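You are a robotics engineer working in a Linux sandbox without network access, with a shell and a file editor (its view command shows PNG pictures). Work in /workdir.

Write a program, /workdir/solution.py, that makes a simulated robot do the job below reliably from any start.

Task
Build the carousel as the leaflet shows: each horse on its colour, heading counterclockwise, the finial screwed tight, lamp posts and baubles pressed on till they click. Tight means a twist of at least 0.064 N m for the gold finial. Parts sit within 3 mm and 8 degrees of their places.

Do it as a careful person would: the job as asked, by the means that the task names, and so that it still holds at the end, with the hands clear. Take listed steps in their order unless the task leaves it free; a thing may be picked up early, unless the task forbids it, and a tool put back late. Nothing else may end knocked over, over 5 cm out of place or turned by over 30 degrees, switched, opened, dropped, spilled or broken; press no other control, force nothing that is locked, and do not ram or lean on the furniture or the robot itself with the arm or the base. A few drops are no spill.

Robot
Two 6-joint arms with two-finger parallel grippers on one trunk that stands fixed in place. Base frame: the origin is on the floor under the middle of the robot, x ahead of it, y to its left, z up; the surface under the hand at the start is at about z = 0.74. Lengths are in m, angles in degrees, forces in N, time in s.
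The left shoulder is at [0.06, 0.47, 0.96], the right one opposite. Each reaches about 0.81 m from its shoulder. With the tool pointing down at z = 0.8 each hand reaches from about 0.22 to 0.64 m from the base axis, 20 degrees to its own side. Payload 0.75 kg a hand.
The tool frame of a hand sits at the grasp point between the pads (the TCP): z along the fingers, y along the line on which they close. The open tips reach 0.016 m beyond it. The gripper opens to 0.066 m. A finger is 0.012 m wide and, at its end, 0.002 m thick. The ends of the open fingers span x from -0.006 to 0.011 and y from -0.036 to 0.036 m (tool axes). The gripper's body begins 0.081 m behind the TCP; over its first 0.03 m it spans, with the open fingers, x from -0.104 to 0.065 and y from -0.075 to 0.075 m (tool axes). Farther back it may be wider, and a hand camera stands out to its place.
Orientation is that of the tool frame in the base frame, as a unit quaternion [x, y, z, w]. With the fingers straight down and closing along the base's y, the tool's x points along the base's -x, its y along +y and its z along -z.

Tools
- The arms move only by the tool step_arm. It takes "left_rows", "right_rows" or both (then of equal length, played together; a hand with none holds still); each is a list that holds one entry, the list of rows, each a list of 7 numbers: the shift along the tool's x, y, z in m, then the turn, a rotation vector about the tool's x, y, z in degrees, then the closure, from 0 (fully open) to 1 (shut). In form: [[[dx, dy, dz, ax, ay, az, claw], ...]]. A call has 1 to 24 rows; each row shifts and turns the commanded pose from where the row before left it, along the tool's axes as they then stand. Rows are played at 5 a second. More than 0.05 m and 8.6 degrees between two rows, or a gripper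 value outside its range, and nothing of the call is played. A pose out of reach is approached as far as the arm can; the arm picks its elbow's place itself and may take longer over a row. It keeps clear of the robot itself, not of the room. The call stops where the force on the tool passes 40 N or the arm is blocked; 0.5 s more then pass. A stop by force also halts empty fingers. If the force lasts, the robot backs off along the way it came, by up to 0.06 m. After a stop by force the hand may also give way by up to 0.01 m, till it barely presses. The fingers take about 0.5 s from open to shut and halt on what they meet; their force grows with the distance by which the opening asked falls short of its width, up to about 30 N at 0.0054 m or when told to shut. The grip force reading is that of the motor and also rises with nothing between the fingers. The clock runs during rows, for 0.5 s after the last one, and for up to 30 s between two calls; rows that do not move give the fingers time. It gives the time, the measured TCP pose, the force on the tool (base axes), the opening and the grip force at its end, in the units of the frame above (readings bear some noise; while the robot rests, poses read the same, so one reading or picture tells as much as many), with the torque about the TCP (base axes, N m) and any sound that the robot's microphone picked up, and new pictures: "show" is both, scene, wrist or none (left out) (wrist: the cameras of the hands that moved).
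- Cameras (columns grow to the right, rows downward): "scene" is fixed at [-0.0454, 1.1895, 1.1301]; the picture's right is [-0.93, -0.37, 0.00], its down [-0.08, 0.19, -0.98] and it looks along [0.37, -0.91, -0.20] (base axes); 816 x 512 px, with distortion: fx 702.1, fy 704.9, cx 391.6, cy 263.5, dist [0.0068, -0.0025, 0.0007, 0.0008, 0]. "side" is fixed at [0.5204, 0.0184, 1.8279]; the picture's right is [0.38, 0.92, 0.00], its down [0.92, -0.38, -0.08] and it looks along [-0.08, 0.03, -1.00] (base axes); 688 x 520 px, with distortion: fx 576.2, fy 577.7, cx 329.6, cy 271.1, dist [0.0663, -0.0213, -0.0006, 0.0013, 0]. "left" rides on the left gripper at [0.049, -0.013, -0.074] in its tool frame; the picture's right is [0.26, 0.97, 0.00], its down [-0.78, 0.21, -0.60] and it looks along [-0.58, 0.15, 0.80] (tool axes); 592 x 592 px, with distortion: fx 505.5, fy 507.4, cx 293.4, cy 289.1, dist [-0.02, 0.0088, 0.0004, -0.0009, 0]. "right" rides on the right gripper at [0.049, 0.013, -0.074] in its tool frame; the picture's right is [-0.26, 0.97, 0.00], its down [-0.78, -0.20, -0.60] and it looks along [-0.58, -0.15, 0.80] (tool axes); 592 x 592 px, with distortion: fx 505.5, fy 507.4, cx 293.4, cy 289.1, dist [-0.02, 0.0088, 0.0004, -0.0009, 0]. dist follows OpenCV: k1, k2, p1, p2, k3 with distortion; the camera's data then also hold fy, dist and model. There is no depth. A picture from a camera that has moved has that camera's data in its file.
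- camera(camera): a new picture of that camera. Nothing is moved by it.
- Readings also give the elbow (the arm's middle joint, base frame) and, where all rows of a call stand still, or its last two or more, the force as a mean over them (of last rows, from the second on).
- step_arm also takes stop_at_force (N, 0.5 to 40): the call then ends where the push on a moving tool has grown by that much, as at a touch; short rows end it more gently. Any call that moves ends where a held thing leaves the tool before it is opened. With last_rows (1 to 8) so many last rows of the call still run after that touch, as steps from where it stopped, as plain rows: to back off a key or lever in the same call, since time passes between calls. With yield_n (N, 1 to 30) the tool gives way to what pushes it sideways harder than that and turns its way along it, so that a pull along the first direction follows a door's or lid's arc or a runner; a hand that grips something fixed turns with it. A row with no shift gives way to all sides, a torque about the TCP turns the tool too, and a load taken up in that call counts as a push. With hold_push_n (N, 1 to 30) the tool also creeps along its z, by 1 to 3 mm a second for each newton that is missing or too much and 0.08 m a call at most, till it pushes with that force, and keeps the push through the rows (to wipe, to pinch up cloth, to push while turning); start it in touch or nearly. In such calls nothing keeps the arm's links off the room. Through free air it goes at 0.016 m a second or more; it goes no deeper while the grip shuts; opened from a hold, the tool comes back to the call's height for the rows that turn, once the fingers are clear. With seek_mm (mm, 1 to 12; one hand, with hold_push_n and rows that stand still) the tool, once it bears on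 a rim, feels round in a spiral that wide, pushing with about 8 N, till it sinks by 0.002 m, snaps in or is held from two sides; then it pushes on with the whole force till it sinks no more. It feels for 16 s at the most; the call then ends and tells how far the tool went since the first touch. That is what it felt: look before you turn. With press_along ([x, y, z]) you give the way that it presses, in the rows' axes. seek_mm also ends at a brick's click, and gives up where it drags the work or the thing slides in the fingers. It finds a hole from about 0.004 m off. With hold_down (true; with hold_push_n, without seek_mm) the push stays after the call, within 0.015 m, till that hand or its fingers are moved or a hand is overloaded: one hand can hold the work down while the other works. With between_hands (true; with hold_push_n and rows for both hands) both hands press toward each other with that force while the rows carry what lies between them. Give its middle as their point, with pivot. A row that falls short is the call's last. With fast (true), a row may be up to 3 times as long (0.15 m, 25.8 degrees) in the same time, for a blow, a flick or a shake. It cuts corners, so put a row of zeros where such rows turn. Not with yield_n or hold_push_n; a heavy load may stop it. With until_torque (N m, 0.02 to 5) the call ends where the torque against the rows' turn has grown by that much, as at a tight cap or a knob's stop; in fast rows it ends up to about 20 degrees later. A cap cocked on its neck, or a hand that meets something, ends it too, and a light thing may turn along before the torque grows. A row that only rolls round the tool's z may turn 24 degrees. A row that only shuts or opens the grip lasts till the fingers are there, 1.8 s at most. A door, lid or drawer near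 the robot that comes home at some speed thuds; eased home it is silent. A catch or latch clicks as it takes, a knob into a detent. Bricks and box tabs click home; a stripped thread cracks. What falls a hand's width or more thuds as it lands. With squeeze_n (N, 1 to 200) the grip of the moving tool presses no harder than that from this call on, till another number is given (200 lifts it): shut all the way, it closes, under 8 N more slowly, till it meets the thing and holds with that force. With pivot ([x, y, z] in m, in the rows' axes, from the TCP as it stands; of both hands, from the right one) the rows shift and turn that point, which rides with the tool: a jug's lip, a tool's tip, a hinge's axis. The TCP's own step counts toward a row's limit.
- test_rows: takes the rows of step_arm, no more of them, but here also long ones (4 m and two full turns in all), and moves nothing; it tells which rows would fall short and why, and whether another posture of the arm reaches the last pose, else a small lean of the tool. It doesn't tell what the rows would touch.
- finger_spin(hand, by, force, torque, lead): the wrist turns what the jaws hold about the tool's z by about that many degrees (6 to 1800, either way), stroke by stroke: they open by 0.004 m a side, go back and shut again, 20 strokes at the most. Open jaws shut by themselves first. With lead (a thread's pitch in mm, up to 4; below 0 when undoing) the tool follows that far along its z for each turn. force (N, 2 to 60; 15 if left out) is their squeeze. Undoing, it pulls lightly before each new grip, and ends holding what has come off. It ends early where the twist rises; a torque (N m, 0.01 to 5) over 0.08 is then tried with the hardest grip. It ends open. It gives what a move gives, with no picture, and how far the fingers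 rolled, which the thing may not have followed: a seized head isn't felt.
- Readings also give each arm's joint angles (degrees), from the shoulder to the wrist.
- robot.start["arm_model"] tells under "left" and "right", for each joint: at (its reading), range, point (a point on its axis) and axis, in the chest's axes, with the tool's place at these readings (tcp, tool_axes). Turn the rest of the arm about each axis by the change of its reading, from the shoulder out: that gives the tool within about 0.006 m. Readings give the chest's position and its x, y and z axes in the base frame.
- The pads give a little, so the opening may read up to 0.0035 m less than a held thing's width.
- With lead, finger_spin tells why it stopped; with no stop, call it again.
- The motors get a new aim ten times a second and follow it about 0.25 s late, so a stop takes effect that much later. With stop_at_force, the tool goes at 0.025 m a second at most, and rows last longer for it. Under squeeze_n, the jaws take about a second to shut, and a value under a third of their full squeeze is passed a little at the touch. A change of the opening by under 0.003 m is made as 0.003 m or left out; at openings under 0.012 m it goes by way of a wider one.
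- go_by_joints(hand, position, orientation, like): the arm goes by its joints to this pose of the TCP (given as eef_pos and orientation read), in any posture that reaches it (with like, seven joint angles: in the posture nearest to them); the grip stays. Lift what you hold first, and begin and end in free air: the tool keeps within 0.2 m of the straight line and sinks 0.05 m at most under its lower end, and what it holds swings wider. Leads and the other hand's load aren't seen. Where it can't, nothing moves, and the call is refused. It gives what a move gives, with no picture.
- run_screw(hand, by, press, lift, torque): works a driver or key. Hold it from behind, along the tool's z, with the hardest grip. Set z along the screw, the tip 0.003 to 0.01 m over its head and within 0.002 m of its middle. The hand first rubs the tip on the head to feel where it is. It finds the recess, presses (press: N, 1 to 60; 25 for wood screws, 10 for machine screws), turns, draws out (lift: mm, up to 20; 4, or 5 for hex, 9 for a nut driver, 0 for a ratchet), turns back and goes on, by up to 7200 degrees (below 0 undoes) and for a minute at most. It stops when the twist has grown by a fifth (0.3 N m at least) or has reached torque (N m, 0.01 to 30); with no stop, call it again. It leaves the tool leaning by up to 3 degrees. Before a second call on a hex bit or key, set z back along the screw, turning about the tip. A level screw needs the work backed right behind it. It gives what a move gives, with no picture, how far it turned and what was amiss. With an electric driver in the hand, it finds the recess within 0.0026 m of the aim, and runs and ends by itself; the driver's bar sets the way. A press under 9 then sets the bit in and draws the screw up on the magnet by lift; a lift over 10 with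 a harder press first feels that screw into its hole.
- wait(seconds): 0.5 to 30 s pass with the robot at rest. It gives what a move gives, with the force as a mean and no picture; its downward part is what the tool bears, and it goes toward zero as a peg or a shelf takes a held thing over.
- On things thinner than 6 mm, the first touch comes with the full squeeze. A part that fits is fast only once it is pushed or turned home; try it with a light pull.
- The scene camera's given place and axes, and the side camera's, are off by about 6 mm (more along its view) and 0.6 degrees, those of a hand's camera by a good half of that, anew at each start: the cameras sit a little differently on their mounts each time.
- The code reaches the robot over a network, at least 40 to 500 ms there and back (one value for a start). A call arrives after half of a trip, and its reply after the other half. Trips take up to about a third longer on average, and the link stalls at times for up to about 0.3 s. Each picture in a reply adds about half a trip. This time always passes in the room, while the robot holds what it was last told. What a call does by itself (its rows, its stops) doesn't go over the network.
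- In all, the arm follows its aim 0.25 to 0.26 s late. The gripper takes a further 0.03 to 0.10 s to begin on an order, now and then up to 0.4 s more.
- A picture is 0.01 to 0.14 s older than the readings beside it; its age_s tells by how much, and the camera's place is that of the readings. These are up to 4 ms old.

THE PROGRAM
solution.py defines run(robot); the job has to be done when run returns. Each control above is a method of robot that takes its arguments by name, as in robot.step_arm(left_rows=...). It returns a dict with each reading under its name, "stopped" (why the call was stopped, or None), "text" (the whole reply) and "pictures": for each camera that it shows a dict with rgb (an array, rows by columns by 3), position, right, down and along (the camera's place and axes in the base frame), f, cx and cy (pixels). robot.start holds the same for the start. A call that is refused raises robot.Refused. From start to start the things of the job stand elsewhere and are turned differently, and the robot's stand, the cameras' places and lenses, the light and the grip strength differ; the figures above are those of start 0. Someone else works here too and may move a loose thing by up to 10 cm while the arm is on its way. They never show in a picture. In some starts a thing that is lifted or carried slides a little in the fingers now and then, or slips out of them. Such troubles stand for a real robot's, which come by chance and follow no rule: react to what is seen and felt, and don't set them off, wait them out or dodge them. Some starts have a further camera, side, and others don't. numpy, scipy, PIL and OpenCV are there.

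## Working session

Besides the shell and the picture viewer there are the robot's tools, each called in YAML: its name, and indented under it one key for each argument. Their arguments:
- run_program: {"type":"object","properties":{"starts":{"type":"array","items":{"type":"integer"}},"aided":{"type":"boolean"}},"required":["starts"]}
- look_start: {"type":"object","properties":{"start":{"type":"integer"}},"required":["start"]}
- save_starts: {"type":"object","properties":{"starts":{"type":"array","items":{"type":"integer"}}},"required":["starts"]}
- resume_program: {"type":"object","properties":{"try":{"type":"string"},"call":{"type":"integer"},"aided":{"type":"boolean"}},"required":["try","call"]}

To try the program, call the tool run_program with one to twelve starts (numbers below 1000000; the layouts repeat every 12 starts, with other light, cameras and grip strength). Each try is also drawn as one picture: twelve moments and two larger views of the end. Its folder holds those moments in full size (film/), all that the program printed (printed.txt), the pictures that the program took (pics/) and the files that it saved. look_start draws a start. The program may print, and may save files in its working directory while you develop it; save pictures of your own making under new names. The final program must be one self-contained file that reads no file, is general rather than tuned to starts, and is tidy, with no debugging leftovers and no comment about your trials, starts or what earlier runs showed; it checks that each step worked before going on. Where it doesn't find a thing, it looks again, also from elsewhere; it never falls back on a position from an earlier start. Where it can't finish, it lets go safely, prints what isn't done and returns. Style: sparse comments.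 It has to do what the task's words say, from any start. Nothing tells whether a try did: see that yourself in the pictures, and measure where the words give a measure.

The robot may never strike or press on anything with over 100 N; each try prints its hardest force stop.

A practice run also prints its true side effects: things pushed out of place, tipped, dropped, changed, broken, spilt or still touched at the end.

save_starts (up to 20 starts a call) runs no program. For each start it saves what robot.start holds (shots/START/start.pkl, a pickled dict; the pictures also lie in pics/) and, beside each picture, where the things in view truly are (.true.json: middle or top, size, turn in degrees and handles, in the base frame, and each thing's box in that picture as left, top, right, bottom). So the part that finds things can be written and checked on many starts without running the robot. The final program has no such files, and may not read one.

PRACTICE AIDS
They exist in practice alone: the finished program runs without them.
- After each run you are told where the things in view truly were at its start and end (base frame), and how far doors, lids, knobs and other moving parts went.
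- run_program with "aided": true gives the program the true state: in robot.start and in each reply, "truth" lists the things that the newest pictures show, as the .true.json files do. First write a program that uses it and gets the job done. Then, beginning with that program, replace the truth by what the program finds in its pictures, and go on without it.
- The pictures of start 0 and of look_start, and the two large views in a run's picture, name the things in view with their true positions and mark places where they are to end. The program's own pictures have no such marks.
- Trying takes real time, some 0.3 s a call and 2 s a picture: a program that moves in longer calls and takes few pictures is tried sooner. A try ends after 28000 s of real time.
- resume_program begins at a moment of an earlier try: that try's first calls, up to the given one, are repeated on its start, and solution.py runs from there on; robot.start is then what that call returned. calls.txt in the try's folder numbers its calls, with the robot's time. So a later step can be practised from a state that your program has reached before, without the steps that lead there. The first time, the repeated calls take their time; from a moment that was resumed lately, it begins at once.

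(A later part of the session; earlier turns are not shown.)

```bash
cd /workdir; cat src/90_builder.py src/80_hands.py
```

```text
# ---------------------------------------------------------------- the leaflet

QUARTERS = turn(Z, np.arange(4) * 90 * DEG)
# The canopy is set a little ahead, as screwing the finial down takes it along.
CANOPY_LEAD = 2.5 * DEG
# The kind of part, the kind that carries it and its pose on that.
STEPS = [*((POST, None, QUARTERS[k] @ shift(47 * MM, 47 * MM)) for k in (0, 3, 1, 2)),
         *((HORSES[k], None, QUARTERS[k] @ shift(48 * MM, 0, -10 * MM) @ QUARTERS[1]) for k in (0, 1, 3, 2)),
         (LOWER, None, shift(z=-10 * MM)),
         (UPPER, LOWER, shift(z=40 * MM)),
         (CANOPY, UPPER, shift(z=50 * MM) @ turn(Z, CANOPY_LEAD)),
         (FINIAL, CANOPY, shift(z=46 * MM + THREAD)),
         *((BAUBLE, CANOPY, QUARTERS[k] @ shift(54 * MM, 0, 21.7 * MM)) for k in (0, 1, 3, 2))]
ROD_TOP = shift(z=134 * MM)
AWKWARD = 7


def built_before(kind):
    """The (shape, pose) pairs of all that will stand when the last part of this kind is fetched."""
    last = max(index for index, step in enumerate(STEPS) if step[0] is kind)
    things, poses = [DECK_IN_PLACE], {None: DECK_POSE}
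    for fitted, carrier, offset in STEPS[:last]:
        poses[fitted] = poses[carrier] @ offset
        things.append((fitted.shape, poses[fitted]))
    return things


class Builder(Fitter):
    """Works through the leaflet's steps."""

    def __init__(self, robot):
        super().__init__(robot)
        self.done = 0

    def grip_cost(self, part, terrain=None):
        return best_grip(part, self.arms, terrain or self.terrain(part))[0]

    def move_aside(self, part):
        _, arm, tool, opening = best_grip(part, self.arms, self.terrain(part))
        if self.grasp(arm, part, tool, opening):
            self.set_aside(arm)

    def push(self, arm, stroke):
        """Lowers the part in the hand to one pose, slides it to another and back, and lifts it."""
        self.carry(arm, stroke[0])
        start, end = stroke @ inv(arm.hold)
        arm.poise(raised(start, 6 * MM), arm.hold[:3, 3], 1.5 * MM, 3)
        arm.land(start)
        arm.confirm(start, 4 * MM)
        arm.glide(end, pace=4 * MM)
        arm.glide(raised(start, MM), pace=8 * MM)
        arm.lift(HOVER)

    def rake(self, part):
        """Pushes a part that no hand gets at into the open, with the foot of a horse."""
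        horses = [horse for horse in self.those(LOOSE, *HORSES) if horse is not part and self.grip_cost(horse) < AWKWARD]
        if not horses:
            raise Trouble(f"no hand gets at the {part.kind.name}")
        base = self.nearer(part.middle).base[:2, 3]
        horse, arm = min(horses, key=lambda h: abs(norm(h.middle[:2] - base) - 0.45) - h.pose[2, 2]), None
        for _ in range(14):
            terrain = self.terrain(part, horse)
            strokes, shifts, costs = Raking(part, self.arms, terrain).pushes(horse.shape)
            totals = costs + [(efforts(horse.kind, stroke, self.arms, terrain, RELEASE_ROOM).mean(1)
                               + SLANT_COSTS[:, None]).min() for stroke in strokes]
            if not np.isfinite(totals).any():
                raise Trouble(f"the {part.kind.name} cannot be pushed")
            if arm:
                as_held = costs + effort(arm, strokes @ inv(arm.hold), terrain, arm.opening).mean(1)
                if as_held.min() < totals.min() + 3.5:
                    totals = as_held
                else:
                    self.set_aside(arm)
                    arm = None
            index = totals.argmin()
            arm = arm or self.fetch(horse, strokes[index])
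            self.push(arm, strokes[index])
            part.pose, part.state = shift(*shifts[index]) @ part.pose, MISSING
            self.find()
            if part.state != LOOSE or self.grip_cost(part) < AWKWARD - 2:
                break
        self.set_aside(arm)

    def trim_mound(self, part):
        """Lets the fingers come right up to a thing that a part has rolled against; False if that is of no use."""
        if (norm(SEARCH_AREA[self.clutter, :2] - part.middle[:2], axis=1) < part.kind.width / 2 + 12 * MM).any():
            about = (norm(FLOOR_PLAN - part.middle[:2], axis=2) < 0.07) & (ground(FLOOR_PLAN) == TABLE_Z)
            for drop in (0.015, 0.025, 0.035, 0.045):
                scenery = np.float32(np.maximum(self.scenery - drop * about, self.platform()))
                if self.grip_cost(part, Terrain(scenery, self.things(part))) < AWKWARD:
                    self.scenery = scenery
                    return True
        return False

    def open_up(self, part):
        """Makes a part easier to get at, by moving a neighbour that is in the way or else by raking it out."""
        if self.trim_mound(part):
            return
        neighbours = [p for p in self.those(LOOSE) if p is not part and self.grip_cost(p) < AWKWARD]
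        cost, _, tool, opening = best_grip(part, self.arms, self.terrain(part, *neighbours))
        if cost < AWKWARD:
            blockers = [p for p in neighbours
                        if not Terrain(self.scenery - 1, [(p.shape, p.pose)]).clears(tool[None], opening, 5 * MM)]
        else:
            blockers = [p for p in neighbours if norm(p.middle - part.middle) < 0.1 and not p.moves]
        if blockers:
            self.move_aside(min(blockers, key=lambda p: norm(p.middle - part.middle)))
        else:
            self.rake(part)

    def make_way(self):
        """Brings those parts into the open that would be hard to get at once the carousel is growing."""
        for _ in range(24):
            shut_in = [part for part in self.those(LOOSE)
                       if part.kind not in (POST, *HORSES) and remote(part.middle, self.arms)
                       or self.grip_cost(part, Terrain(self.scenery, built_before(part.kind))) > AWKWARD]
            if not shut_in:
                return
            cost, part = min(((self.grip_cost(part), part) for part in shut_in), key=lambda option: option[0])
            if cost < AWKWARD:
                self.move_aside(part)
            else:
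                self.open_up(part)

    def choose(self, kind):
        """The loose part of this kind that is easiest to take."""
        for _ in range(4):
            parts = self.those(LOOSE, kind)
            if not parts:
                raise Trouble(f"no {kind.name} is to be found")
            cost, part = min(((self.grip_cost(part), part) for part in parts), key=lambda option: option[0])
            if np.isfinite(cost):
                return part
            self.open_up(part)
        raise Trouble(f"no hand gets at the {kind.name}")

    def set_in(self, kind, seat):
        """Fetches a part and leaves it in its seat."""
        part = self.choose(kind)
        if kind in COLUMNS:
            self.examine(part)
        arm = self.fetch(part, seat.pose[None])
        self.hush()
        goal = self.enter(arm, seat)
        if kind in (POST, BAUBLE):
            with suppress(NoWay):
                self.move(self.other(arm), PARKED)
            self.press(arm, arm.hold[:3, 3], goal[:3, 3] + (3 if kind is POST else 6) * MM * DOWN, PINCH_FORCES,
                       0.6 * (kind is POST))
        self.let_go(arm, part, facing(kind.period, goal, seat.pose), FITTED)
        return part

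    def step(self, kind, carrier, offset):
        """Does one step of the leaflet, or what is left of it, and checks it."""
        if kind is FINIAL:
            self.true_up(CANOPY_LEAD, 3 * DEG)
        seat = Seat(offset, carrier and self.those(FITTED, carrier)[0])
        there = [part for part in self.those(FITTED, kind) if norm((part.pose - seat.pose)[:3, 3]) < 0.02]
        part = there[0] if there else self.set_in(kind, seat)
        if kind in (POST, BAUBLE) and self.clicked():
            return
        miss = self.inspect(part, seat)
        if kind is CANOPY:
            miss[5] = 0
        if kind is FINIAL:
            miss[2] = max(miss[2], 0)
        if norm(miss[:3]) > 2.6 * MM or norm(miss[3:]) > 4.5 * DEG:
            part.state = LOOSE
            raise Trouble(f"the {kind.name} does not sit well")
        if kind is FINIAL:
            self.screw(part, seat)
        elif kind in (POST, BAUBLE):
            if kind is POST:
                self.pinch(part, self.low_grip(part), FOOT_FORCES, 0.6, POST_STEM)
            else:
                self.pinch(part, self.grip_in_place(part), PINCH_FORCES)
            if not self.clicked():
                raise Trouble(f"the {kind.name} does not click")
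            part.pose = seat.pose

    def withdraw(self):
        """Lifts the hands out of the work, empties them and takes them clear.

        A finial that may be on its thread is left there, as it would take the canopy along."""
        for arm in self.arms:
            if arm.part in self.those(HELD, FINIAL) and norm((arm.held() - DECK_POSE @ ROD_TOP)[:3, 3]) < 7 * MM:
                self.let_go(arm, arm.part, DECK_POSE @ ROD_TOP, FITTED)
            elif np.abs(arm.q - PARKED).max() > 6 * DEG:
                arm.lift(HOVER / 2 + (arm.part.kind.mouth if arm.part else 0))
        for arm in self.arms:
            if arm.part:
                self.set_aside(arm)
        for arm in sorted(self.arms, key=lambda arm: -norm(arm.tool()[:2, 3])):
            with suppress(NoWay):
                self.park(arm)

    def persist(self, job, *arguments, tries=12):
        for arm in self.arms:
            arm.mishaps = []
        for attempt in range(1, tries + 1):
            try:
                if attempt > 1:
                    self.withdraw()
                    if self.deck_lost:
                        self.follow_deck()
                    self.find()
                return job(*arguments)
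            except Trouble as trouble:
                print(f"Trouble: {trouble}.")
                if attempt == tries:
                    raise

    def build(self):
        self.survey()
        self.persist(self.make_way)
        for step in STEPS:
            # The fingers work between the horses for the columns, so these are checked again before they are roofed in.
            rechecks = [earlier for earlier in STEPS if step[0] is CANOPY and earlier[0] in HORSES]
            for arguments in (*rechecks, step):
                self.persist(self.step, *arguments)
            self.done += 1
        self.persist(self.true_up, 0, 2 * DEG)


def run(robot):
    builder = Builder(robot)
    try:
        builder.build()
        outcome = "The carousel is built."
    except Exception as trouble:
        undone = [kind.name for kind, _, _ in STEPS[builder.done:]] or ["squaring the canopy with the deck"]
        outcome = f"Giving up: {trouble}. Not done: {', '.join(undone)}."
    with suppress(Trouble, robot.Refused):
        builder.persist(builder.withdraw, tries=3)
    print(outcome)

# ---------------------------------------------------------------- picking up and putting down

HELD_SPREAD = 3, 0.5, 3, 3, 10, 3
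PINCH = shift(PAD_END[0], 0, 10 * MM)
# The canopy may have swivelled; a horse may lean or face the other way.
CANOPY_TURNS = turn(Z, np.array([0, -6, 6]) * DEG)
HORSE_TURNS = np.r_[turn(Y, np.array([0, -6, 6]) * DEG), [turn(Z, np.pi)]]


def clamped(shape, hold, opening):
    """A part's pose in the hand once the pads have centred it and set its axis square to them or along them."""
    axis, lengthwise = hold[:3, 2], abs(opening + MM - 2 * shape.middle[2]) < 3 * MM
    squaring = twist(np.r_[0, 0, 0, between(axis, axis * ((0, 1, 0) if lengthwise else (1, 0, 1)))])
    hold = PINCH @ squaring @ inv(PINCH) @ hold
    return shift(y=-apply(hold, [shape.middle])[0, 1]) @ hold


class Hands(Bench):
    """Picks parts up, measures how they sit in the hand and puts them down."""

    def measure(self, part, pose, views, spread=(3, 3, 3, 5, 5, 5)):
        """Fits a part to close views, from about this pose; gives the pose and how good it is."""
        kind, things = part.kind, self.things(part)
        spread = (*spread[:5], 0.7) if kind in COLUMNS else spread
        starts = pose @ (CANOPY_TURNS if kind is CANOPY else HORSE_TURNS if kind in HORSES else np.eye(4)[None])
        return best_fit(refine(kind, start, views, things, anchored(kind, start, spread), (10, 6, 4, 3, 2, 2))
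                        for start in starts)

    def square_up(self, column, pose, views, trust=0.15):
        """A column's pose with the turn of its square ends measured anew."""
        turned = squared(column.kind, pose, views, self.things(column), trust)
        return self.measure(column, turned, views, (1, 1, 1, 2, 2, 2))[0]

    def examine(self, column):
        """Finds out how the square ends of a loose column are turned."""
        if socketed(column.pose):
            column.pose = shift(*column.pose[:3, 3])
            return
        arm, end = self.nearer(column.middle), column.pose[:3, 3]
        toward = unit(column.pose[:2, 2] + 0.3 * (end - arm.base[:3, 3])[:2])
        views = self.look_round(arm, [(end, 0.18, unit(turn(Z, side * 40 * DEG)[:3, :2] @ toward + 0.5 * DOWN), 0.02)
                                      for side in (-1, 1)])
        self.sight(column, views)
        column.pose = self.square_up(column, column.pose, views, 0)

    def go_over(self, arm, tool):
        """Takes a hand to a posture short of a grip from which its camera sees the part."""
        back, rise = combos(range(0, 70, 20), range(10, 120, 10)) * MM
        tools = raised(tool @ shift(z=-back), rise)
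        q = arm.joints(tools, arm.joints(tool))
        aside = np.arccos(unit((inv(tools @ arm.mount) @ tool @ PINCH)[:, :3, 3])[:, 2])
        costs = 0.3 * np.minimum(arm.cost(q), 30) + 50 * (np.abs(back - 0.04) + rise) + 15 * np.maximum(aside - 22 * DEG, 0)
        free = self.terrain().passes(arm, q, 12 * MM) & (norm(arm.tool(q) - tools, axis=(1, 2)) < 0.02)
        self.move_to_best(arm, q[free], costs[free])

    def grasp(self, arm, part, tool, opening):
        """Takes a part with this pose of the hand and lifts it; False if a close look shows that it lies otherwise."""
        self.park(self.other(arm))
        self.open_wide(arm)
        known, middle = part.pose, shift(*part.shape.middle)
        try:
            self.go_over(arm, tool)
            self.sight(part, [arm.look()])
        except Trouble:
            arm.mishaps.append(arm.joints(tool))
            raise
        if (norm(gap(known @ middle, part.pose @ middle).reshape(2, 3), axis=1) > (5 * MM, 10 * DEG)).any():
            return False
        tool = part.pose @ inv(known) @ tool
        above = max(arm.tool()[2, 3] - tool[2, 3], 0.02)
        arm.glide(raised(tool, above), raised(tool, 15 * MM), opening=opening)
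        arm.poise(raised(tool, 5 * MM), PAD_END, 2 * MM, 2)
        arm.land(tool)
        arm.confirm(tool, min(3 + len(arm.mishaps), 6) * MM)
        hold = inv(arm.tool()) @ part.pose
        arm.rest(5, 0)
        arm.part, arm.hold, part.state = part, clamped(part.shape, hold, arm.opening), HELD
        arm.lift(above)
        if part.kind not in HORSES:
            self.feel_hold(arm)
        elif arm.opening > 5 * MM:
            raise Trouble("the fingers have missed the horse's pole")
        return True

    def refit_hold(self, arm, views, fit):
        """Measures how the part sits in the hand, even if it has slid or swung there or is held end for end.

        False if it is not made out."""
        bulk = BULKS.get(arm.part.kind)
        ways = np.array([arm.hold] if bulk is None else [arm.hold, arm.hold @ bulk @ turn(X, np.pi) @ inv(bulk)])
        fits = [fit(pose) for pose in arm.tool() @ ways]
        if best_fit(fits)[1] < 0.6:
            x, z, swing = RANDOM.normal(0, (5 * MM, 5 * MM, 25 * DEG * len(ways)), (1500, 3)).T
            poses = arm.tool() @ PINCH @ shift(x, 0, z) @ turn(Y, swing) @ inv(PINCH) @ RANDOM.choice(ways, len(x))
            fits += [fit(pose) for pose in poses[np.argsort(-likeness(arm.part.shape, poses, views))[:3]]]
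        pose, quality = best_fit([(fits[0][0], fits[0][1] + 0.03), *fits])
        if quality > 0.35:
            arm.hold = inv(arm.tool()) @ pose
        return quality > 0.35

    def feel_hold(self, arm):
        """Measures the hold with the hand's own camera."""
        view, kind = arm.look(), arm.part.kind
        view.cover([])
        self.refit_hold(arm, [view], lambda start: refine(
            kind, start, [view], [], anchored(kind, start, HELD_SPREAD, arm.tool() @ PINCH), (16, 10, 6, 4, 3)))

    def hover(self, arm, tool):
        """Brings a hand over this pose, as high as suits the arm."""
        self.park(self.other(arm))
        heights = np.linspace(HOVER, LINE_UP, 5)
        q = arm.joints(raised(tool, heights), arm.joints(tool))
        self.move(arm, q[np.argmin(np.minimum(arm.cost(q), 9) - 40 * heights)])

    def carry(self, arm, pose):
        """Brings the part in a hand over this pose. A horse swings easily about its thin pole and is measured there."""
        self.hover(arm, pose @ inv(arm.hold))
        if arm.part.kind in HORSES:
            before = arm.hold
            self.feel_hold(arm)
            if norm(gap(before, arm.hold)[3:]) > 10 * DEG:
                raise Trouble(f"the {arm.part.kind.name} has swung in the fingers")

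    def let_go(self, arm, part, pose, state):
        part.pose, part.state, arm.part = pose, state, None
        part.moves += 1
        with suppress(Trouble):
            arm.slacken()
        width = max(arm.opening + MM, part.kind.width)
        roomy = self.terrain(part).clears(raised(arm.tool(), 4 * MM)[None], width + FINGER_ROOM)[0]
        arm.rest(3, width + (FINGER_ROOM if roomy else RELEASE_ROOM))
        arm.lift(HOVER, pace=0.01)

    def put_down(self, arm, pose, state=LOOSE):
        self.carry(arm, pose)
        tool = pose @ inv(arm.hold)
        arm.poise(raised(tool, 7 * MM), PAD_END, 2 * MM, 2)
        arm.land(raised(tool, (0.3 if arm.part.kind in HORSES else -3) * MM))
        arm.confirm(raised(tool, -MM), 10 * MM)
        self.let_go(arm, arm.part, pose, state)

    def set_aside(self, arm):
        """Puts the part in this hand down in the open: at rest if that can be done, or else to be looked for."""
        part, terrain = arm.part, self.terrain()
        part.pose = arm.held()
        places = resting_places(part, self.arms, terrain)
        cost, _, place = best_pose(arm, places, terrain, FINGER_ROOM, 2.0 * (part.kind is POST) * places[:, 2, 2])
        if np.isfinite(cost):
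            return self.put_down(arm, place)
        turns = turn(Z, np.arange(0, 360, 30) * DEG)[:, None] @ [part.pose, turn(Y, np.pi) @ arm.hold]
        turns[..., :3, 3] = 0
        places = [shift(*spot) @ turns for spot in free_spots(part.shape.radius, self.arms, terrain)]
        places = dropped(part.shape, np.reshape(places, (-1, 4, 4)) @ shift(*-part.shape.middle))
        places = raised(places, np.array([[0], [5], [10]]) * MM).reshape(-1, 4, 4)
        cost, _, place = best_pose(arm, places, terrain, FINGER_ROOM, 300 * apply(places, [part.shape.middle])[:, 0, 2])
        if not np.isfinite(cost):
            raise Trouble(f"there is no place to put the {part.kind.name} down")
        self.put_down(arm, place, MISSING)
        self.find()

    def fetch(self, part, goals):
        """Ends with the part in a hand that can bring it to each of the goals; gives that arm."""
        for _ in range(7):
            terrain = self.terrain(part)
            route = Route(part, goals, self.arms, terrain)
            if part.state != LOOSE or not np.isfinite(route.cost):
                raise Trouble(f"no hand can bring the {part.kind.name} to its place")
            rise = part.kind.mouth + LINE_UP
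            planned = effort(route.arm, goals @ inv(part.pose) @ route.tool, terrain, part.kind.width + RELEASE_ROOM, rise)
            if self.grasp(route.arm, part, route.tool, route.opening):
                direct = np.mean([best_pose(route.arm, goal[None], terrain, RELEASE_ROOM, rise=rise)[0] for goal in goals])
                if part.kind in HORSES:
                    direct = min(direct, planned.mean())
                onward, _, place = best_pose(route.arm, route.places, terrain, FINGER_ROOM, route.worth)
                if np.isfinite(direct) and direct < onward + 1:
                    return route.arm
                if np.isfinite(onward):
                    self.put_down(route.arm, place)
                else:
                    self.set_aside(route.arm)
        raise Trouble(f"the {part.kind.name} does not come into a useful grip")
```

```bash
cd /workdir; cp dev/stub_x47.py solution.py
```

```text
(no output)
```

run_program:
  starts: [254,263,259,261]
  aided: true

```text
start 254: the program ran to its end; ended at 1078 s after 597 calls; force stops 0; side effects: column lower is still touched; picture: runs/047_start254/film.png
truly, at the start (base frame, m): pink horse middle [0.345, -0.15, 0.784], turned 109.0 degrees; teal horse middle [0.322, -0.049, 0.784], turned -11.0 degrees; purple horse middle [0.358, 0.06, 0.784], turned 22.0 degrees; white horse middle [0.38, 0.003, 0.784], turned -103.0 degrees; lower column middle [0.37, -0.184, 0.757], turned 96.0 degrees; upper column middle [0.53, -0.195, 0.797], turned -90.0 degrees; striped canopy middle [0.51, 0.28, 0.775], turned -90.0 degrees; lamp post middle [0.644, 0.205, 0.759], turned -1.0 degrees; lamp post middle [0.62, -0.033, 0.759], turned -63.0 degrees; lamp post middle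 [0.558, -0.124, 0.759], turned 64.0 degrees; lamp post middle [0.655, -0.138, 0.753], turned -15.0 degrees; gold finial middle [0.389, 0.24, 0.752], turned -166.0 degrees; purple bauble middle [0.6, 0.386, 0.76], turned -147.0 degrees; purple bauble middle [0.627, 0.343, 0.763], turned -90.0 degrees; purple bauble middle [0.649, 0.311, 0.76], turned -89.0 degrees; purple bauble middle [0.627, 0.239, 0.763], turned -90.0 degrees
truly, at the end (base frame, m): pink horse middle [0.477, 0.092, 0.824], turned -93.0 degrees; teal horse middle [0.527, 0.045, 0.824], turned -3.0 degrees; purple horse middle [0.573, 0.095, 0.824], turned 87.0 degrees; white horse middle [0.522, 0.142, 0.824], turned 177.0 degrees; lower column middle [0.319, 0.065, 0.803], turned -60.0 degrees; upper column middle [0.53, -0.195, 0.797], turned -90.0 degrees; striped canopy middle [0.51, 0.28, 0.775], turned -90.0 degrees; lamp post middle [0.48, 0.143, 0.813], turned -159.0 degrees; lamp post middle [0.569, 0.044, 0.813], turned -105.0 degrees; lamp post middle [0.574, 0.138, 0.813], turned 104.0 degrees; lamp post middle [0.475, 0.049, 0.813], turned 168.0 degrees; purple bauble middle [0.6, 0.386, 0.76], turned -147.0 degrees; purple bauble middle [0.627, 0.343, 0.763], turned -90.0 degrees; purple bauble middle [0.529, 0.492, 0.748], turned 60.0 degrees; purple bauble middle [0.351, 0.138, 0.751], turned 82.0 degrees; carousel base middle [0.525, 0.094, 0.774], turned -93.0 degrees
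done 8 t1078 END wall time

start 263: the program ran to its end; ended at 1121 s after 509 calls; force stops 0; side effects: none; picture: runs/047_start263/film.png
truly, at the start (base frame, m): pink horse middle [0.465, -0.33, 0.789], turned -90.0 degrees; teal horse middle [0.405, -0.218, 0.784], turned -37.0 degrees; purple horse middle [0.365, -0.373, 0.784], turned -63.0 degrees; white horse middle [0.53, -0.33, 0.789], turned -90.0 degrees; lower column middle [0.472, -0.478, 0.765], turned -68.0 degrees; upper column middle [0.338, -0.098, 0.757], turned -109.0 degrees; striped canopy middle [0.51, 0.08, 0.775], turned -90.0 degrees; lamp post middle [0.571, -0.21, 0.759], turned -52.0 degrees; lamp post middle [0.569, -0.243, 0.759], turned 79.0 degrees; lamp post middle [0.612, -0.221, 0.759], turned 12.0 degrees; lamp post middle [0.608, -0.394, 0.759], turned -60.0 degrees; gold finial middle [0.547, 0.258, 0.757], turned 91.0 degrees; purple bauble middle [0.606, 0.209, 0.76], turned -130.0 degrees; purple bauble middle [0.612, 0.151, 0.76], turned -35.0 degrees; purple bauble middle [0.639, -0.063, 0.76], turned -92.0 degrees; purple bauble middle [0.641, -0.14, 0.76], turned 56.0 degrees
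truly, at the end (base frame, m): pink horse middle [0.477, -0.116, 0.824], turned -90.0 degrees; teal horse middle [0.529, -0.16, 0.824], turned 0.0 degrees; purple horse middle [0.572, -0.107, 0.824], turned 90.0 degrees; white horse middle [0.52, -0.064, 0.824], turned -179.0 degrees; lower column middle [0.472, -0.478, 0.765], turned -68.0 degrees; upper column middle [0.338, -0.098, 0.757], turned -109.0 degrees; striped canopy middle [0.511, 0.08, 0.775], turned -90.0 degrees; lamp post middle [0.571, -0.065, 0.813], turned -130.0 degrees; lamp post middle [0.571, -0.159, 0.813], turned -145.0 degrees; lamp post middle [0.477, -0.159, 0.813], turned 151.0 degrees; lamp post middle [0.477, -0.065, 0.813], turned 176.0 degrees; gold finial middle [0.547, 0.258, 0.757], turned 91.0 degrees; purple bauble middle [0.607, 0.21, 0.76], turned -129.0 degrees; purple bauble middle [0.311, 0.062, 0.748], turned -180.0 degrees; purple bauble middle [0.361, -0.029, 0.748], turned -106.0 degrees; purple bauble middle [0.296, -0.018, 0.748], turned 119.0 degrees
done 8 t1121 END wall time

start 259: the program ran to its end; ended at 1072 s after 520 calls; force stops 0; side effects: none; picture: runs/047_start259/film.png
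truly, at the start (base frame, m): pink horse middle [0.411, -0.026, 0.784], turned 45.0 degrees; teal horse middle [0.412, 0.04, 0.784], turned 43.0 degrees; purple horse middle [0.406, -0.172, 0.784], turned -7.0 degrees; white horse middle [0.403, -0.133, 0.784], turned -170.0 degrees; lower column middle [0.47, -0.279, 0.765], turned 88.0 degrees; upper column middle [0.53, -0.195, 0.797], turned -90.0 degrees; striped canopy middle [0.447, 0.307, 0.775], turned 107.0 degrees; lamp post middle [0.601, -0.048, 0.759], turned -144.0 degrees; lamp post middle [0.565, -0.089, 0.759], turned -65.0 degrees; lamp post middle [0.622, -0.085, 0.759], turned -26.0 degrees; lamp post middle [0.634, -0.186, 0.759], turned 68.0 degrees; gold finial middle [0.552, 0.473, 0.749], turned 177.0 degrees; purple bauble middle [0.598, 0.362, 0.76], turned -37.0 degrees; purple bauble middle [0.583, 0.398, 0.76], turned -165.0 degrees; purple bauble middle [0.637, -0.044, 0.76], turned 77.0 degrees; purple bauble middle [0.571, 0.288, 0.76], turned -107.0 degrees
truly, at the end (base frame, m): pink horse middle [0.493, 0.121, 0.824], turned -94.0 degrees; teal horse middle [0.542, 0.073, 0.824], turned -3.0 degrees; purple horse middle [0.589, 0.123, 0.824], turned 86.0 degrees; white horse middle [0.54, 0.17, 0.824], turned 176.0 degrees; lower column middle [0.47, -0.279, 0.765], turned 88.0 degrees; upper column middle [0.53, -0.195, 0.797], turned -90.0 degrees; striped canopy middle [0.447, 0.307, 0.775], turned 107.0 degrees; lamp post middle [0.491, 0.078, 0.813], turned 82.0 degrees; lamp post middle [0.591, 0.165, 0.813], turned 88.0 degrees; lamp post middle [0.585, 0.072, 0.813], turned -121.0 degrees; lamp post middle [0.497, 0.172, 0.813], turned -139.0 degrees; gold finial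 middle [0.552, 0.473, 0.749], turned 177.0 degrees; purple bauble middle [0.598, 0.362, 0.76], turned -37.0 degrees; purple bauble middle [0.583, 0.398, 0.76], turned -165.0 degrees; purple bauble middle [0.358, 0.097, 0.748], turned 34.0 degrees; purple bauble middle [0.571, 0.288, 0.76], turned -107.0 degrees
done 7 t1072 END wall time

start 261: the program ran to its end; ended at 1106 s after 617 calls; force stops 0; side effects: horse pink is still touched; picture: runs/047_start261/film.png
truly, at the start (base frame, m): pink horse middle [0.386, -0.015, 0.784], turned 70.0 degrees; teal horse middle [0.465, -0.145, 0.789], turned -90.0 degrees; purple horse middle [0.342, -0.16, 0.784], turned 114.0 degrees; white horse middle [0.53, -0.23, 0.789], turned -90.0 degrees; lower column middle [0.431, -0.381, 0.757], turned -5.0 degrees; upper column middle [0.53, -0.295, 0.797], turned -90.0 degrees; striped canopy middle [0.406, 0.203, 0.773], turned 93.0 degrees; lamp post middle [0.577, 0.113, 0.759], turned 35.0 degrees; lamp post middle [0.555, -0.183, 0.759], turned 83.0 degrees; lamp post middle [0.651, -0.153, 0.755], turned 6.0 degrees; lamp post middle [0.558, -0.255, 0.759], turned -55.0 degrees; gold finial middle [0.41, 0.088, 0.749], turned 105.0 degrees; purple bauble middle [0.584, 0.232, 0.76], turned -172.0 degrees; purple bauble middle [0.634, 0.276, 0.76], turned -100.0 degrees; purple bauble middle [0.642, 0.027, 0.76], turned -60.0 degrees; purple bauble middle [0.585, -0.125, 0.76], turned 156.0 degrees
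truly, at the end (base frame, m): pink horse middle [0.322, -0.033, 0.784], turned 153.0 degrees; teal horse middle [0.545, -0.077, 0.824], turned 1.0 degrees; purple horse middle [0.588, -0.023, 0.824], turned 91.0 degrees; white horse middle [0.534, 0.019, 0.824], turned -179.0 degrees; lower column middle [0.431, -0.381, 0.757], turned -5.0 degrees; upper column middle [0.53, -0.295, 0.797], turned -90.0 degrees; striped canopy middle [0.406, 0.203, 0.773], turned 93.0 degrees; lamp post middle [0.586, 0.019, 0.813], turned 127.0 degrees; lamp post middle [0.492, 0.017, 0.813], turned 147.0 degrees; lamp post middle [0.587, -0.075, 0.813], turned -119.0 degrees; lamp post middle [0.493, -0.077, 0.813], turned 110.0 degrees; gold finial middle [0.41, 0.088, 0.749], turned 103.0 degrees; purple bauble middle [0.584, 0.232, 0.76], turned -172.0 degrees; purple bauble middle [0.634, 0.276, 0.76], turned -100.0 degrees; purple bauble middle [0.536, 0.389, 0.751], turned -130.0 degrees; purple bauble middle [0.331, 0.073, 0.748], turned -179.0 degrees
done 7 t1105 END wall time
```

```bash
cd /workdir; cp solution_046.py solution.py; for s in 254 263 259 261; do echo == $s; grep -n -E "X |Trouble|TROUBLE|!!|step " runs/047_start$s/ev.txt | cut -c1-220; done
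```

```text
== 254
19: 110 t221 step 0 post ck=220.6 cpu37 wall245 mem299
32: 163 t313 step 1 post ck=312.6 cpu41 wall368 mem299
49: 234 t432 X shove left [-0.17 -0.98  0.  ] cost 0.0 az -80 lean 20 roll 0 camover
50: 245 t454 step 2 post ck=453.6 cpu45 wall548 mem299
59: 277 t507 step 3 post ck=506.9 cpu47 wall628 mem299
77: 353 t643  TROUBLE the carousel is not to be seen in its place @ step set_in enter is_in register expect_carousel
81: 367 t668 X followed (-1.0,-6.4) yaw -2.9 [true-(0.6,0.1,-0.0) [true-(0.7,-0.2,-0.0) [true-(0.4,-0.3,-0.0)
83: 367 t668 step 3 post ck=667.8 cpu55 wall821 mem299
94: 399 t721 step 4 purpleH ck=721.0 cpu58 wall893 mem299
102: 432 t779 X reversed
108: 462 t836 step 5 whiteH ck=836.5 cpu68 wall1031 mem299
111: 467 t844  TROUBLE the white horse does not sit well @ build persist step
114: 471 t852 step 5 whiteH ck=851.5 cpu68 wall1044 mem299
122: 501 t906 step 6 tealH ck=906.5 cpu74 wall1110 mem299
130: 537 t972 step 7 pinkH ck=971.7 cpu80 wall1184 mem299
138: 577 t1041 step 8 lower ck=1041.3 cpu85 wall1264 mem299
== 263
36: 162 t379 step 0 post ck=378.7 cpu52 wall419 mem485
49: 211 t481 step 1 post ck=480.9 cpu56 wall552 mem485
58: 247 t550 step 2 post ck=550.5 cpu58 wall652 mem485
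71: 296 t656 step 3 post ck=655.6 cpu62 wall778 mem485
80: 329 t726 step 4 purpleH ck=726.1 cpu63 wall885 mem485
88: 360 t792 step 5 whiteH ck=792.0 cpu68 wall958 mem485
96: 394 t868 X shove left [-0.5  -0.87  0.  ] cost 0.3 az -59 lean 35 roll 0 camunder
97: 405 t895 step 6 tealH ck=895.4 cpu74 wall1067 mem485
100: 421 t929  TROUBLE the carousel is not to be seen in its place @ set_in enter line_up watch register expect_carousel
105: 435 t958 X followed (-1.3,-12.1) yaw -0.0 [true-(0.4,0.1,-0.0) [true-(0.4,0.2,-0.0) [true-(0.3,0.1,-0.0) [true-(0.3,0.2,-0.0)
107: 435 t958 step 6 tealH ck=958.5 cpu78 wall1132 mem485
115: 466 t1026 step 7 pinkH ck=1026.2 cpu82 wall1206 mem485
123: 497 t1094 step 8 lower ck=1093.6 cpu86 wall1278 mem485
== 259
13:  96 t217 step 0 post ck=217.4 cpu36 wall238 mem300
26: 143 t312 step 1 post ck=311.7 cpu39 wall365 mem300
35: 181 t382 step 2 post ck=382.3 cpu41 wall477 mem300
44: 214 t444 X shove right [0.17 0.98 0.  ] cost 0.5 az 80 lean 35 roll 0 camunder
45: 224 t467 step 3 post ck=467.1 cpu43 wall594 mem300
55: 263 t548  TROUBLE the carousel is not to be seen in its place @ set_in enter line_up watch register expect_carousel
59: 278 t575 X followed (16.1,22.0) yaw -3.8 [true-(-0.4,0.0,-0.0) [true-(0.1,0.1,-0.0) [true-(-0.2,-0.7,-0.0)
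61: 278 t575 step 3 post ck=575.4 cpu48 wall709 mem300
70: 308 t632 step 4 purpleH ck=632.5 cpu50 wall796 mem300
76: 343 t700  TROUBLE the right arm finds no free way @ view_of watch move_to_best move travel cross
79: 345 t706  TROUBLE the purple horse does not sit well @ build persist step
82: 349 t714 step 4 purpleH ck=713.9 cpu58 wall890 mem300
90: 380 t777 step 5 whiteH ck=777.2 cpu63 wall965 mem300
98: 415 t850 step 6 tealH ck=849.5 cpu68 wall1047 mem300
106: 450 t922 X reversed
112: 480 t986 step 7 pinkH ck=986.0 cpu78 wall1205 mem300
115: 485 t995  TROUBLE the pink horse does not sit well @ build persist step
118: 489 t1003 step 7 pinkH ck=1003.0 cpu79 wall1219 mem300
== 261
34: 168 t330 step 0 post ck=329.5 cpu53 wall376 mem485
49: 226 t426 step 1 post ck=425.5 cpu57 wall504 mem485
58: 259 t480 step 2 post ck=480.5 cpu59 wall580 mem485
73: 309 t565 step 3 post ck=565.4 cpu63 wall693 mem485
88: 376 t675 step 4 purpleH ck=674.6 cpu68 wall835 mem485
96: 411 t736 X shove left [ 0.17 -0.98  0.  ] cost 0.0 az -80 lean 20 roll 20 camunder
97: 423 t761 step 5 whiteH ck=761.4 cpu73 wall928 mem485
100: 438 t792  TROUBLE the carousel is not to be seen in its place @ set_in enter line_up watch register expect_carousel
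105: 452 t816 X followed (14.4,-29.1) yaw 0.9 [true-(0.3,-0.1,-0.0) [true-(-0.2,0.4,-0.0) [true-(0.4,0.4,-0.0) [true-(-0.2,-0.1,-0.0)
107: 452 t816 step 5 whiteH ck=816.2 cpu78 wall989 mem485
109: 454 t821   TROUBLE the white horse is not where it was @ persist step set_in fetch grasp sight
112: 462 t834  TROUBLE the white horse is not where it was @ build persist find sight
114: 462 t834 step 5 whiteH ck=834.1 cpu81 wall1009 mem485
117: 470 t852   TROUBLE the fingers have missed the horse's pole @ build persist step set_in fetch grasp
123: 492 t879 step 5 whiteH ck=878.7 cpu85 wall1057 mem485
129: 515 t922   TROUBLE the white horse is not where it was @ persist step set_in fetch grasp sight
132: 523 t934  TROUBLE the white horse is not where it was @ build persist find sight
134: 523 t934 step 5 whiteH ck=934.2 cpu93 wall1115 mem485
146: 574 t1027 step 6 tealH ck=1027.1 cpu100 wall1215 mem485
154: 608 t1088 step 7 pinkH ck=1087.7 cpu105 wall1285 mem485
```

```bash
cd /workdir/dev; ls -t | head -12; for f in $(ls -t t1*.py | head -4); do echo "#### $f"; cat $f; done; cat rp.py; ls -lt /tmp/*.txt /tmp/*.pkl 2>/dev/null | head
```

```text
__pycache__
stub_x47.py
h.py
t162.py
t161.py
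t160.py
sheet.py
known.py
stub_x44.py
t159.py
t158.py
t152.py
#### t162.py
import os; os.environ['SRC']='src_bak22'
from rp import *
import lib
_m=Builder.measure
def m(s,part,pose,views,*a):
    r=_m(s,part,pose,views,*a)
    if sys._getframe(1).f_code.co_name=='register':
        o=[_m(s,part,shift(x*MM,y*MM)@pose@turn(Z,t*DEG),views,*a)[1] for x,y,t in((-38,-29,33),(15,20,10))] if len(views)==2 else []
        print(s.run_[-3:],len(views),'q %.2f'%r[1],np.round(o,2),flush=True)
    return r
Builder.measure=m
for run in sys.argv[1:]:
    replay(run,(12,14,15))
#### t161.py
import os; os.environ['SRC']='src_bak22'
from rp import *
import lib
_f=lib.fit_shape
def f(shape,pose,views,*a,**k):
    r=_f(shape,pose,views,*a,**k)
    fr=sys._getframe(1)
    if fr.f_code.co_name=='register':
        seat=fr.f_locals['seat']; g=gap(pose,r[0])
        print(fr.f_locals['self'].run_[-3:],short(seat.carrier.kind) if seat.carrier else 'deck',len(fr.f_locals['views']),'met %.2f n %d'%r[1:3],'d %.1f a %.1f'%(norm(g[:3])/MM,norm(g[3:])/DEG),flush=True)
    return r
lib.fit_shape=f
for run in sys.argv[1:]:
    replay(run,(1,3,5,7,8,9,10))
#### t160.py
import os; os.environ['SRC']='src_bak22'
from rp import *
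import lib
_m=Builder.measure
def m(s,part,pose,views,*a):
    r=_m(s,part,pose,views,*a)
    if part.kind in HORSES:
        st=lib.RANDOM.bit_generator.state
        fl=pose@turn(Z,np.pi)
        f=_m(s,part,fl,views,*a)
        g=refine(part.kind,r[0]@turn(Z,np.pi),views,s.things(part),anchored(part.kind,r[0]@turn(Z,np.pi),(1.5,1.5,2,4,4,5)),(10,6,4,3,2,2))
        lib.RANDOM.bit_generator.state=st
        print(s.run_[-3:],sys._getframe(1).f_code.co_name,short(part.kind),'%.2f flipped %.2f %.2f'%(r[1],f[1],g[1]),tru(s,part,r[0]),flush=True)
    return r
Builder.measure=m
for run in sys.argv[1:]:
    seen=set()
    for n,i,t in steps(run):
        if i in(4,5,6,7) and i not in seen:
            seen.add(i); r=Replay(run,n); b=load_ck('/workdir/runs/%s/ck_%06.1f.pkl'%(run,t),r); b.run_=run
            try: b.step(*STEPS[i])
            except End as e: print(run,i,e)
            except Trouble as e: print(e)
#### t159.py
import os; os.environ['SRC']='src_bak20'
from rp import *
import lib
_m=Builder.measure
def m(s,part,pose,views,*a):
    r=_m(s,part,pose,views,*a)
    if sys._getframe(1).f_code.co_name in('inspect',) and part.kind in HORSES:
        F=[_m(s,part,pose@turn(Y,k*DEG),views,*a) for k in (0,-6,6)]; p,q=best_fit(F)
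        print(s.run_[-3:],short(part.kind),np.round([f[1] for f in F],2),tru(s,part,p),flush=True)
    return r
Builder.measure=m
for run in sys.argv[1:]:
    seen=set()
    for n,i,t in steps(run):
        if i in(4,5,6,7) and i not in seen:
            seen.add(i); r=Replay(run,n); b=load_ck('/workdir/runs/%s/ck_%06.1f.pkl'%(run,t),r); b.run_=run
            try: b.step(*STEPS[i])
            except End as e: print(run,i,e)
            except Trouble as e: print(e)
"""replays a run's logged replies through the code that made it (SRC=src_bakNN), from a step's checkpoint"""
from an import *
class End(BaseException): pass
class Replay(Log):
    class Refused(Exception): pass
    def __init__(s,run,n):
        s.f=open(f'/workdir/runs/{run}/log.pkl','rb')
        for i in range(n+1):
            l=pickle.load(s.f)
            if l[2]: s.start=l[2]
        s.n=n
    def __getattr__(s,name):
        def g(**k):
            try: l=pickle.load(s.f)
            except EOFError: raise End('eof')
            s.n+=1
            if l[0]=='refused': raise s.Refused()
            if l[0]!=name or set(l[1])!=set(k): raise End('diverged at %d'%s.n)
            if l[2].get('truth') and l[2].get('pictures'): TRUE['last']=l[2]['truth']
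            return l[2]
        return g
def steps(run):
    return [(int(m[1]),int(m[2]),float(m[3])) for m in (re.match(r' *(\d+) t\d+ +step (\d+) \w+ ck=([\d.]+)',l) for l in open(f'/workdir/runs/{run}/ev.txt')) if m]
def replay(run,which):
    for n,i,t in steps(run):
        if i in which:
            r=Replay(run,n); b=load_ck('/workdir/runs/%s/ck_%06.1f.pkl'%(run,t),r); b.run_=run
            try: b.step(*STEPS[i])
            except End as e: print(run,i,e)
            except Trouble as e: pass
-rw-r--r-- 1 agent agent  644 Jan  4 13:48 /tmp/d1.txt
-rw-r--r-- 1 agent agent 1487 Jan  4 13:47 /tmp/d2.txt
-rw-r--r-- 1 agent agent  836 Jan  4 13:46 /tmp/c.txt
-rw-r--r-- 1 agent agent  779 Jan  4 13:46 /tmp/d.txt
-rw-r--r-- 1 agent agent 4346 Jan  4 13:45 /tmp/a.txt
-rw-r--r-- 1 agent agent 4722 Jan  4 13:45 /tmp/b.txt
-rw-r--r-- 1 agent agent  381 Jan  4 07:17 /tmp/d0.txt
-rw-r--r-- 1 agent agent 6290 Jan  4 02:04 /tmp/o.txt
```

```bash
cd /workdir; sed -n 49,83p runs/047_start254/ev.txt | cut -c1-200; echo; sed -n 70,90p runs/047_start259/ev.txt | cut -c1-200; echo; sed -n 97,146p runs/047_start261/ev.txt | cut -c1-200
```

```text
 234 t432 X shove left [-0.17 -0.98  0.  ] cost 0.0 az -80 lean 20 roll 0 camover
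 245 t454 step 2 post ck=453.6 cpu45 wall548 mem299
 245 t454  grasp post (119.6,104.9,-30.9) l az -80 lean 36 roll 7 camunder op24
 247 t458   sight -> (119.0,106.6,-29.8) [true-(0.0,-1.6,-1.2) tilt90 yaw-1 vs tilt89 yaw179]
 253 t468   feel_hold -> op12.6 [true-(0.0,-1.8,-0.8) tilt90 yaw-1 vs tilt89 yaw179]
 262 t483  line_up -> az 4 lean 53 roll 0 camover [true-(1.5,-5.5,0.4) tilt1 yaw-158 vs tilt0 yaw149]
 267 t494  peck -> True (-0.0,1.1,1.7)
 270 t497  sink -> True (0.8,-0.4,0.8)
 274 t503  HEARD snap
 274 t503  press -> clicks+1 z-floor 2.4 F[ 1. -2. 16.] xy(1.5,-0.1)
 277 t507 step 3 post ck=506.9 cpu47 wall628 mem299
 277 t507  grasp post (129.0,-237.9,-35.7) r az 59 lean 40 roll 12 camunder op57
 281 t514   sight -> (130.0,-238.1,-36.7) [true-(0.0,0.1,-0.3) tilt111 yaw-15 vs tilt111 yaw-88]
 287 t525   feel_hold -> op45.3 [true-(0.2,-0.4,0.0) tilt109 yaw-13 vs tilt109 yaw-91]
 287 t525  set_aside right
 287 t525   put_down (-257.0,-76.6,-38.7) tilt96 (2,)
 294 t538   find post
 303 t552    sight -> (-246.2,-56.3,-43.1) [true-(0.2,0.3,0.1) tilt90 yaw147 vs tilt93 yaw139]
 303 t552    seek -> missing 
 303 t552  grasp post (-246.2,-56.3,-43.1) r az 89 lean 14 roll 7 camunder op24
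 308 t561   sight -> (-246.7,-56.4,-42.2) [true-(0.7,0.4,-0.8) tilt90 yaw147 vs tilt91 yaw143]
 314 t572   feel_hold -> op11.7 [true-(-0.4,-0.2,-0.4) tilt89 yaw149 vs tilt90 yaw148]
 314 t572  put_down (-20.6,-414.0,-43.2) tilt90 ()
 322 t586  grasp post (-40.5,-402.5,-43.2) r az -29 lean 49 roll 0 camunder op24
 327 t595   sight -> (-42.3,-399.6,-42.3) [true-(1.3,-1.4,-0.7) tilt90 yaw-121 vs tilt89 yaw-119]
 333 t605   feel_hold -> op12.6 [true-(1.7,-1.1,-0.4) tilt90 yaw-122 vs tilt89 yaw-120]
 343 t621  line_up -> az 16 lean 39 roll 2 camover [true-(-3.3,-2.5,-2.6) tilt1 yaw139 vs tilt2 yaw179]
 352 t642  peck -> True (-2.1,-0.0,3.0)
 353 t643  TROUBLE the carousel is not to be seen in its place @ step set_in enter is_in register expect_carousel
 353 t643 withdraw 
 355 t645  set_aside right
 355 t645   put_down (-34.5,-398.0,-50.0) tilt0 ()
 367 t668 X followed (-1.0,-6.4) yaw -2.9 [true-(0.6,0.1,-0.0) [true-(0.7,-0.2,-0.0) [true-(0.4,-0.3,-0.0)
 367 t668 find 
 367 t668 step 3 post ck=667.8 cpu55 wall821 mem299

 308 t632 step 4 purpleH ck=632.5 cpu50 wall796 mem300
 308 t632  grasp purpleH (-122.7,-270.5,-5.7) l az -74 lean 47 roll 0 camover op15
 312 t641   sight -> (-122.7,-271.0,-5.6) [true-(-1.0,-0.4,-0.4) tilt0 yaw-7 vs tilt0 yaw-6]
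 331 t676  line_up -> az 18 lean 47 roll 0 camover [true-(-0.2,-0.9,0.2) tilt1 yaw85 vs tilt0 yaw85]
 335 t687  peck -> True (0.1,0.5,6.2)
 338 t692  sink -> True (1.2,-1.0,0.3)
 343 t700  TROUBLE the right arm finds no free way @ view_of watch move_to_best move travel cross
 345 t706  view_of -> purpleH
 345 t706  inspect -> (1.8,2.1,-0.6) [-0.7  0.6 -1.3] [true-(-1.3,-2.9,0.6) tilt0 yaw85 vs tilt0 yaw84]
 345 t706  TROUBLE the purple horse does not sit well @ build persist step
 345 t706 withdraw 
 349 t714 find 
 349 t714 step 4 purpleH ck=713.9 cpu58 wall890 mem300
 349 t714  grasp purpleH (65.9,21.1,33.4) l az -14 lean 24 roll 0 camover op15
 352 t722   sight -> (63.8,18.3,34.0) [true-(0.8,-0.1,0.1) tilt0 yaw85 vs tilt1 yaw85]
 364 t745  line_up -> az -11 lean 24 roll 0 camover [true-(-0.0,-1.0,-0.3) tilt2 yaw87 vs tilt1 yaw86]
 368 t757  peck -> True (-0.2,0.1,6.1)
 371 t761  sink -> True (1.9,-1.1,-0.1)
 380 t777  view_of -> purpleH
 380 t777  inspect -> (-0.4,-0.2,0.1) [ 0.1 -0.  -0.2] [true-(-0.0,-0.6,-0.1) tilt0 yaw86 vs tilt0 yaw85]
 380 t777 step 5 whiteH ck=777.2 cpu63 wall965 mem300

 423 t761 step 5 whiteH ck=761.4 cpu73 wall928 mem485
 423 t761  grasp whiteH (4.8,-224.9,-1.0) r az 126 lean 40 roll 0 camunder op15
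 426 t769   sight -> (5.1,-225.8,-0.6) [true-(-0.1,0.6,-0.4) tilt0 yaw-90 vs tilt0 yaw-90]
 438 t792  TROUBLE the carousel is not to be seen in its place @ set_in enter line_up watch register expect_carousel
 438 t792 withdraw 
 440 t794  set_aside right
 440 t794   put_down (-243.0,43.0,-50.0) tilt0 ()
 444 t801    feel_hold -> op2.9 [true-(-0.4,0.7,-0.2) tilt1 yaw-90 vs tilt2 yaw-90]
 452 t816 X followed (14.4,-29.1) yaw 0.9 [true-(0.3,-0.1,-0.0) [true-(-0.2,0.4,-0.0) [true-(0.4,0.4,-0.0) [true-(-0.2,-0.1,-0.0)
 452 t816 find 
 452 t816 step 5 whiteH ck=816.2 cpu78 wall989 mem485
 452 t816  grasp whiteH (-243.0,42.7,-6.0) l az 52 lean 32 roll 0 camunder op15
 454 t821   TROUBLE the white horse is not where it was @ persist step set_in fetch grasp sight
 454 t821 withdraw 
 456 t825 find whiteH
 462 t834  TROUBLE the white horse is not where it was @ build persist find sight
 462 t834  seek -> missing 
 462 t834 step 5 whiteH ck=834.1 cpu81 wall1009 mem485
 462 t834  grasp whiteH (-242.1,15.0,-30.6) l az -90 lean 62 roll 0 camunder op15
 465 t843   sight -> (-242.3,16.6,-30.4) [true-(0.3,-1.2,-0.1) tilt73 yaw-91 vs tilt72 yaw-88]
 470 t852   TROUBLE the fingers have missed the horse's pole @ build persist step set_in fetch grasp
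 470 t852 withdraw 
 471 t853  set_aside left
 471 t853   put_down (-98.5,474.1,-24.5) tilt90 ()
 486 t867    feel_hold -> op6.8 [true-(0.4,-1.2,0.7) tilt91 yaw44 vs tilt90 yaw33]
 492 t879 find 
 492 t879 step 5 whiteH ck=878.7 cpu85 wall1057 mem485
 492 t879  grasp whiteH (-76.5,436.0,-24.8) l az 116 lean 15 roll 0 camover op15
 495 t885   sight -> (-76.4,436.0,-24.1) [true-(0.3,1.1,-6.2) tilt73 yaw-59 vs tilt89 yaw-12]
 500 t895  put_down (-76.5,436.0,-50.0) tilt0 ()
 505 t901   feel_hold -> op2.2 [true-(5.0,-3.9,1.1) tilt16 yaw-31 vs tilt0 yaw-29]
 511 t912  grasp whiteH (-76.3,435.9,-6.0) l az 119 lean 33 roll 0 camover op15
 515 t922   TROUBLE the white horse is not where it was @ persist step set_in fetch grasp sight
 515 t922 withdraw 
 517 t925 find whiteH
 523 t934  TROUBLE the white horse is not where it was @ build persist find sight
 523 t934  seek -> missing 
 523 t934 step 5 whiteH ck=934.2 cpu93 wall1115 mem485
 523 t934  grasp whiteH (-139.7,453.4,-44.2) l az -58 lean 43 roll 0 camunder op15
 526 t942   sight -> (-139.7,453.6,-44.2) [true-(0.8,-0.1,0.2) tilt90 yaw-148 vs tilt89 yaw-148]
 531 t951  put_down (-88.5,448.0,-50.0) tilt0 ()
 535 t957   feel_hold -> op2.5 [true-(-0.5,-0.4,0.3) tilt2 yaw29 vs tilt2 yaw28]
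 541 t968  grasp whiteH (-88.3,448.1,-6.0) l az 142 lean 32 roll 0 camunder op15
 545 t976   sight -> (-89.7,448.5,-6.1) [true-(-0.4,0.1,0.2) tilt0 yaw30 vs tilt0 yaw30]
 559 t1003  line_up -> az -66 lean 33 roll 0 camunder [true-(0.3,0.5,0.1) tilt0 yaw-179 vs tilt0 yaw-179]
 561 t1009  peck -> True (-0.2,-0.3,5.9)
 564 t1012  sink -> True (0.2,-0.6,0.2)
 574 t1027  view_of -> whiteH
 574 t1027  inspect -> (-0.0,-0.3,0.2) [ 0.  -0.1 -0.1] [true-(0.4,0.5,-0.2) tilt0 yaw-179 vs tilt0 yaw-179]
 574 t1027 step 6 tealH ck=1027.1 cpu100 wall1215 mem485
```

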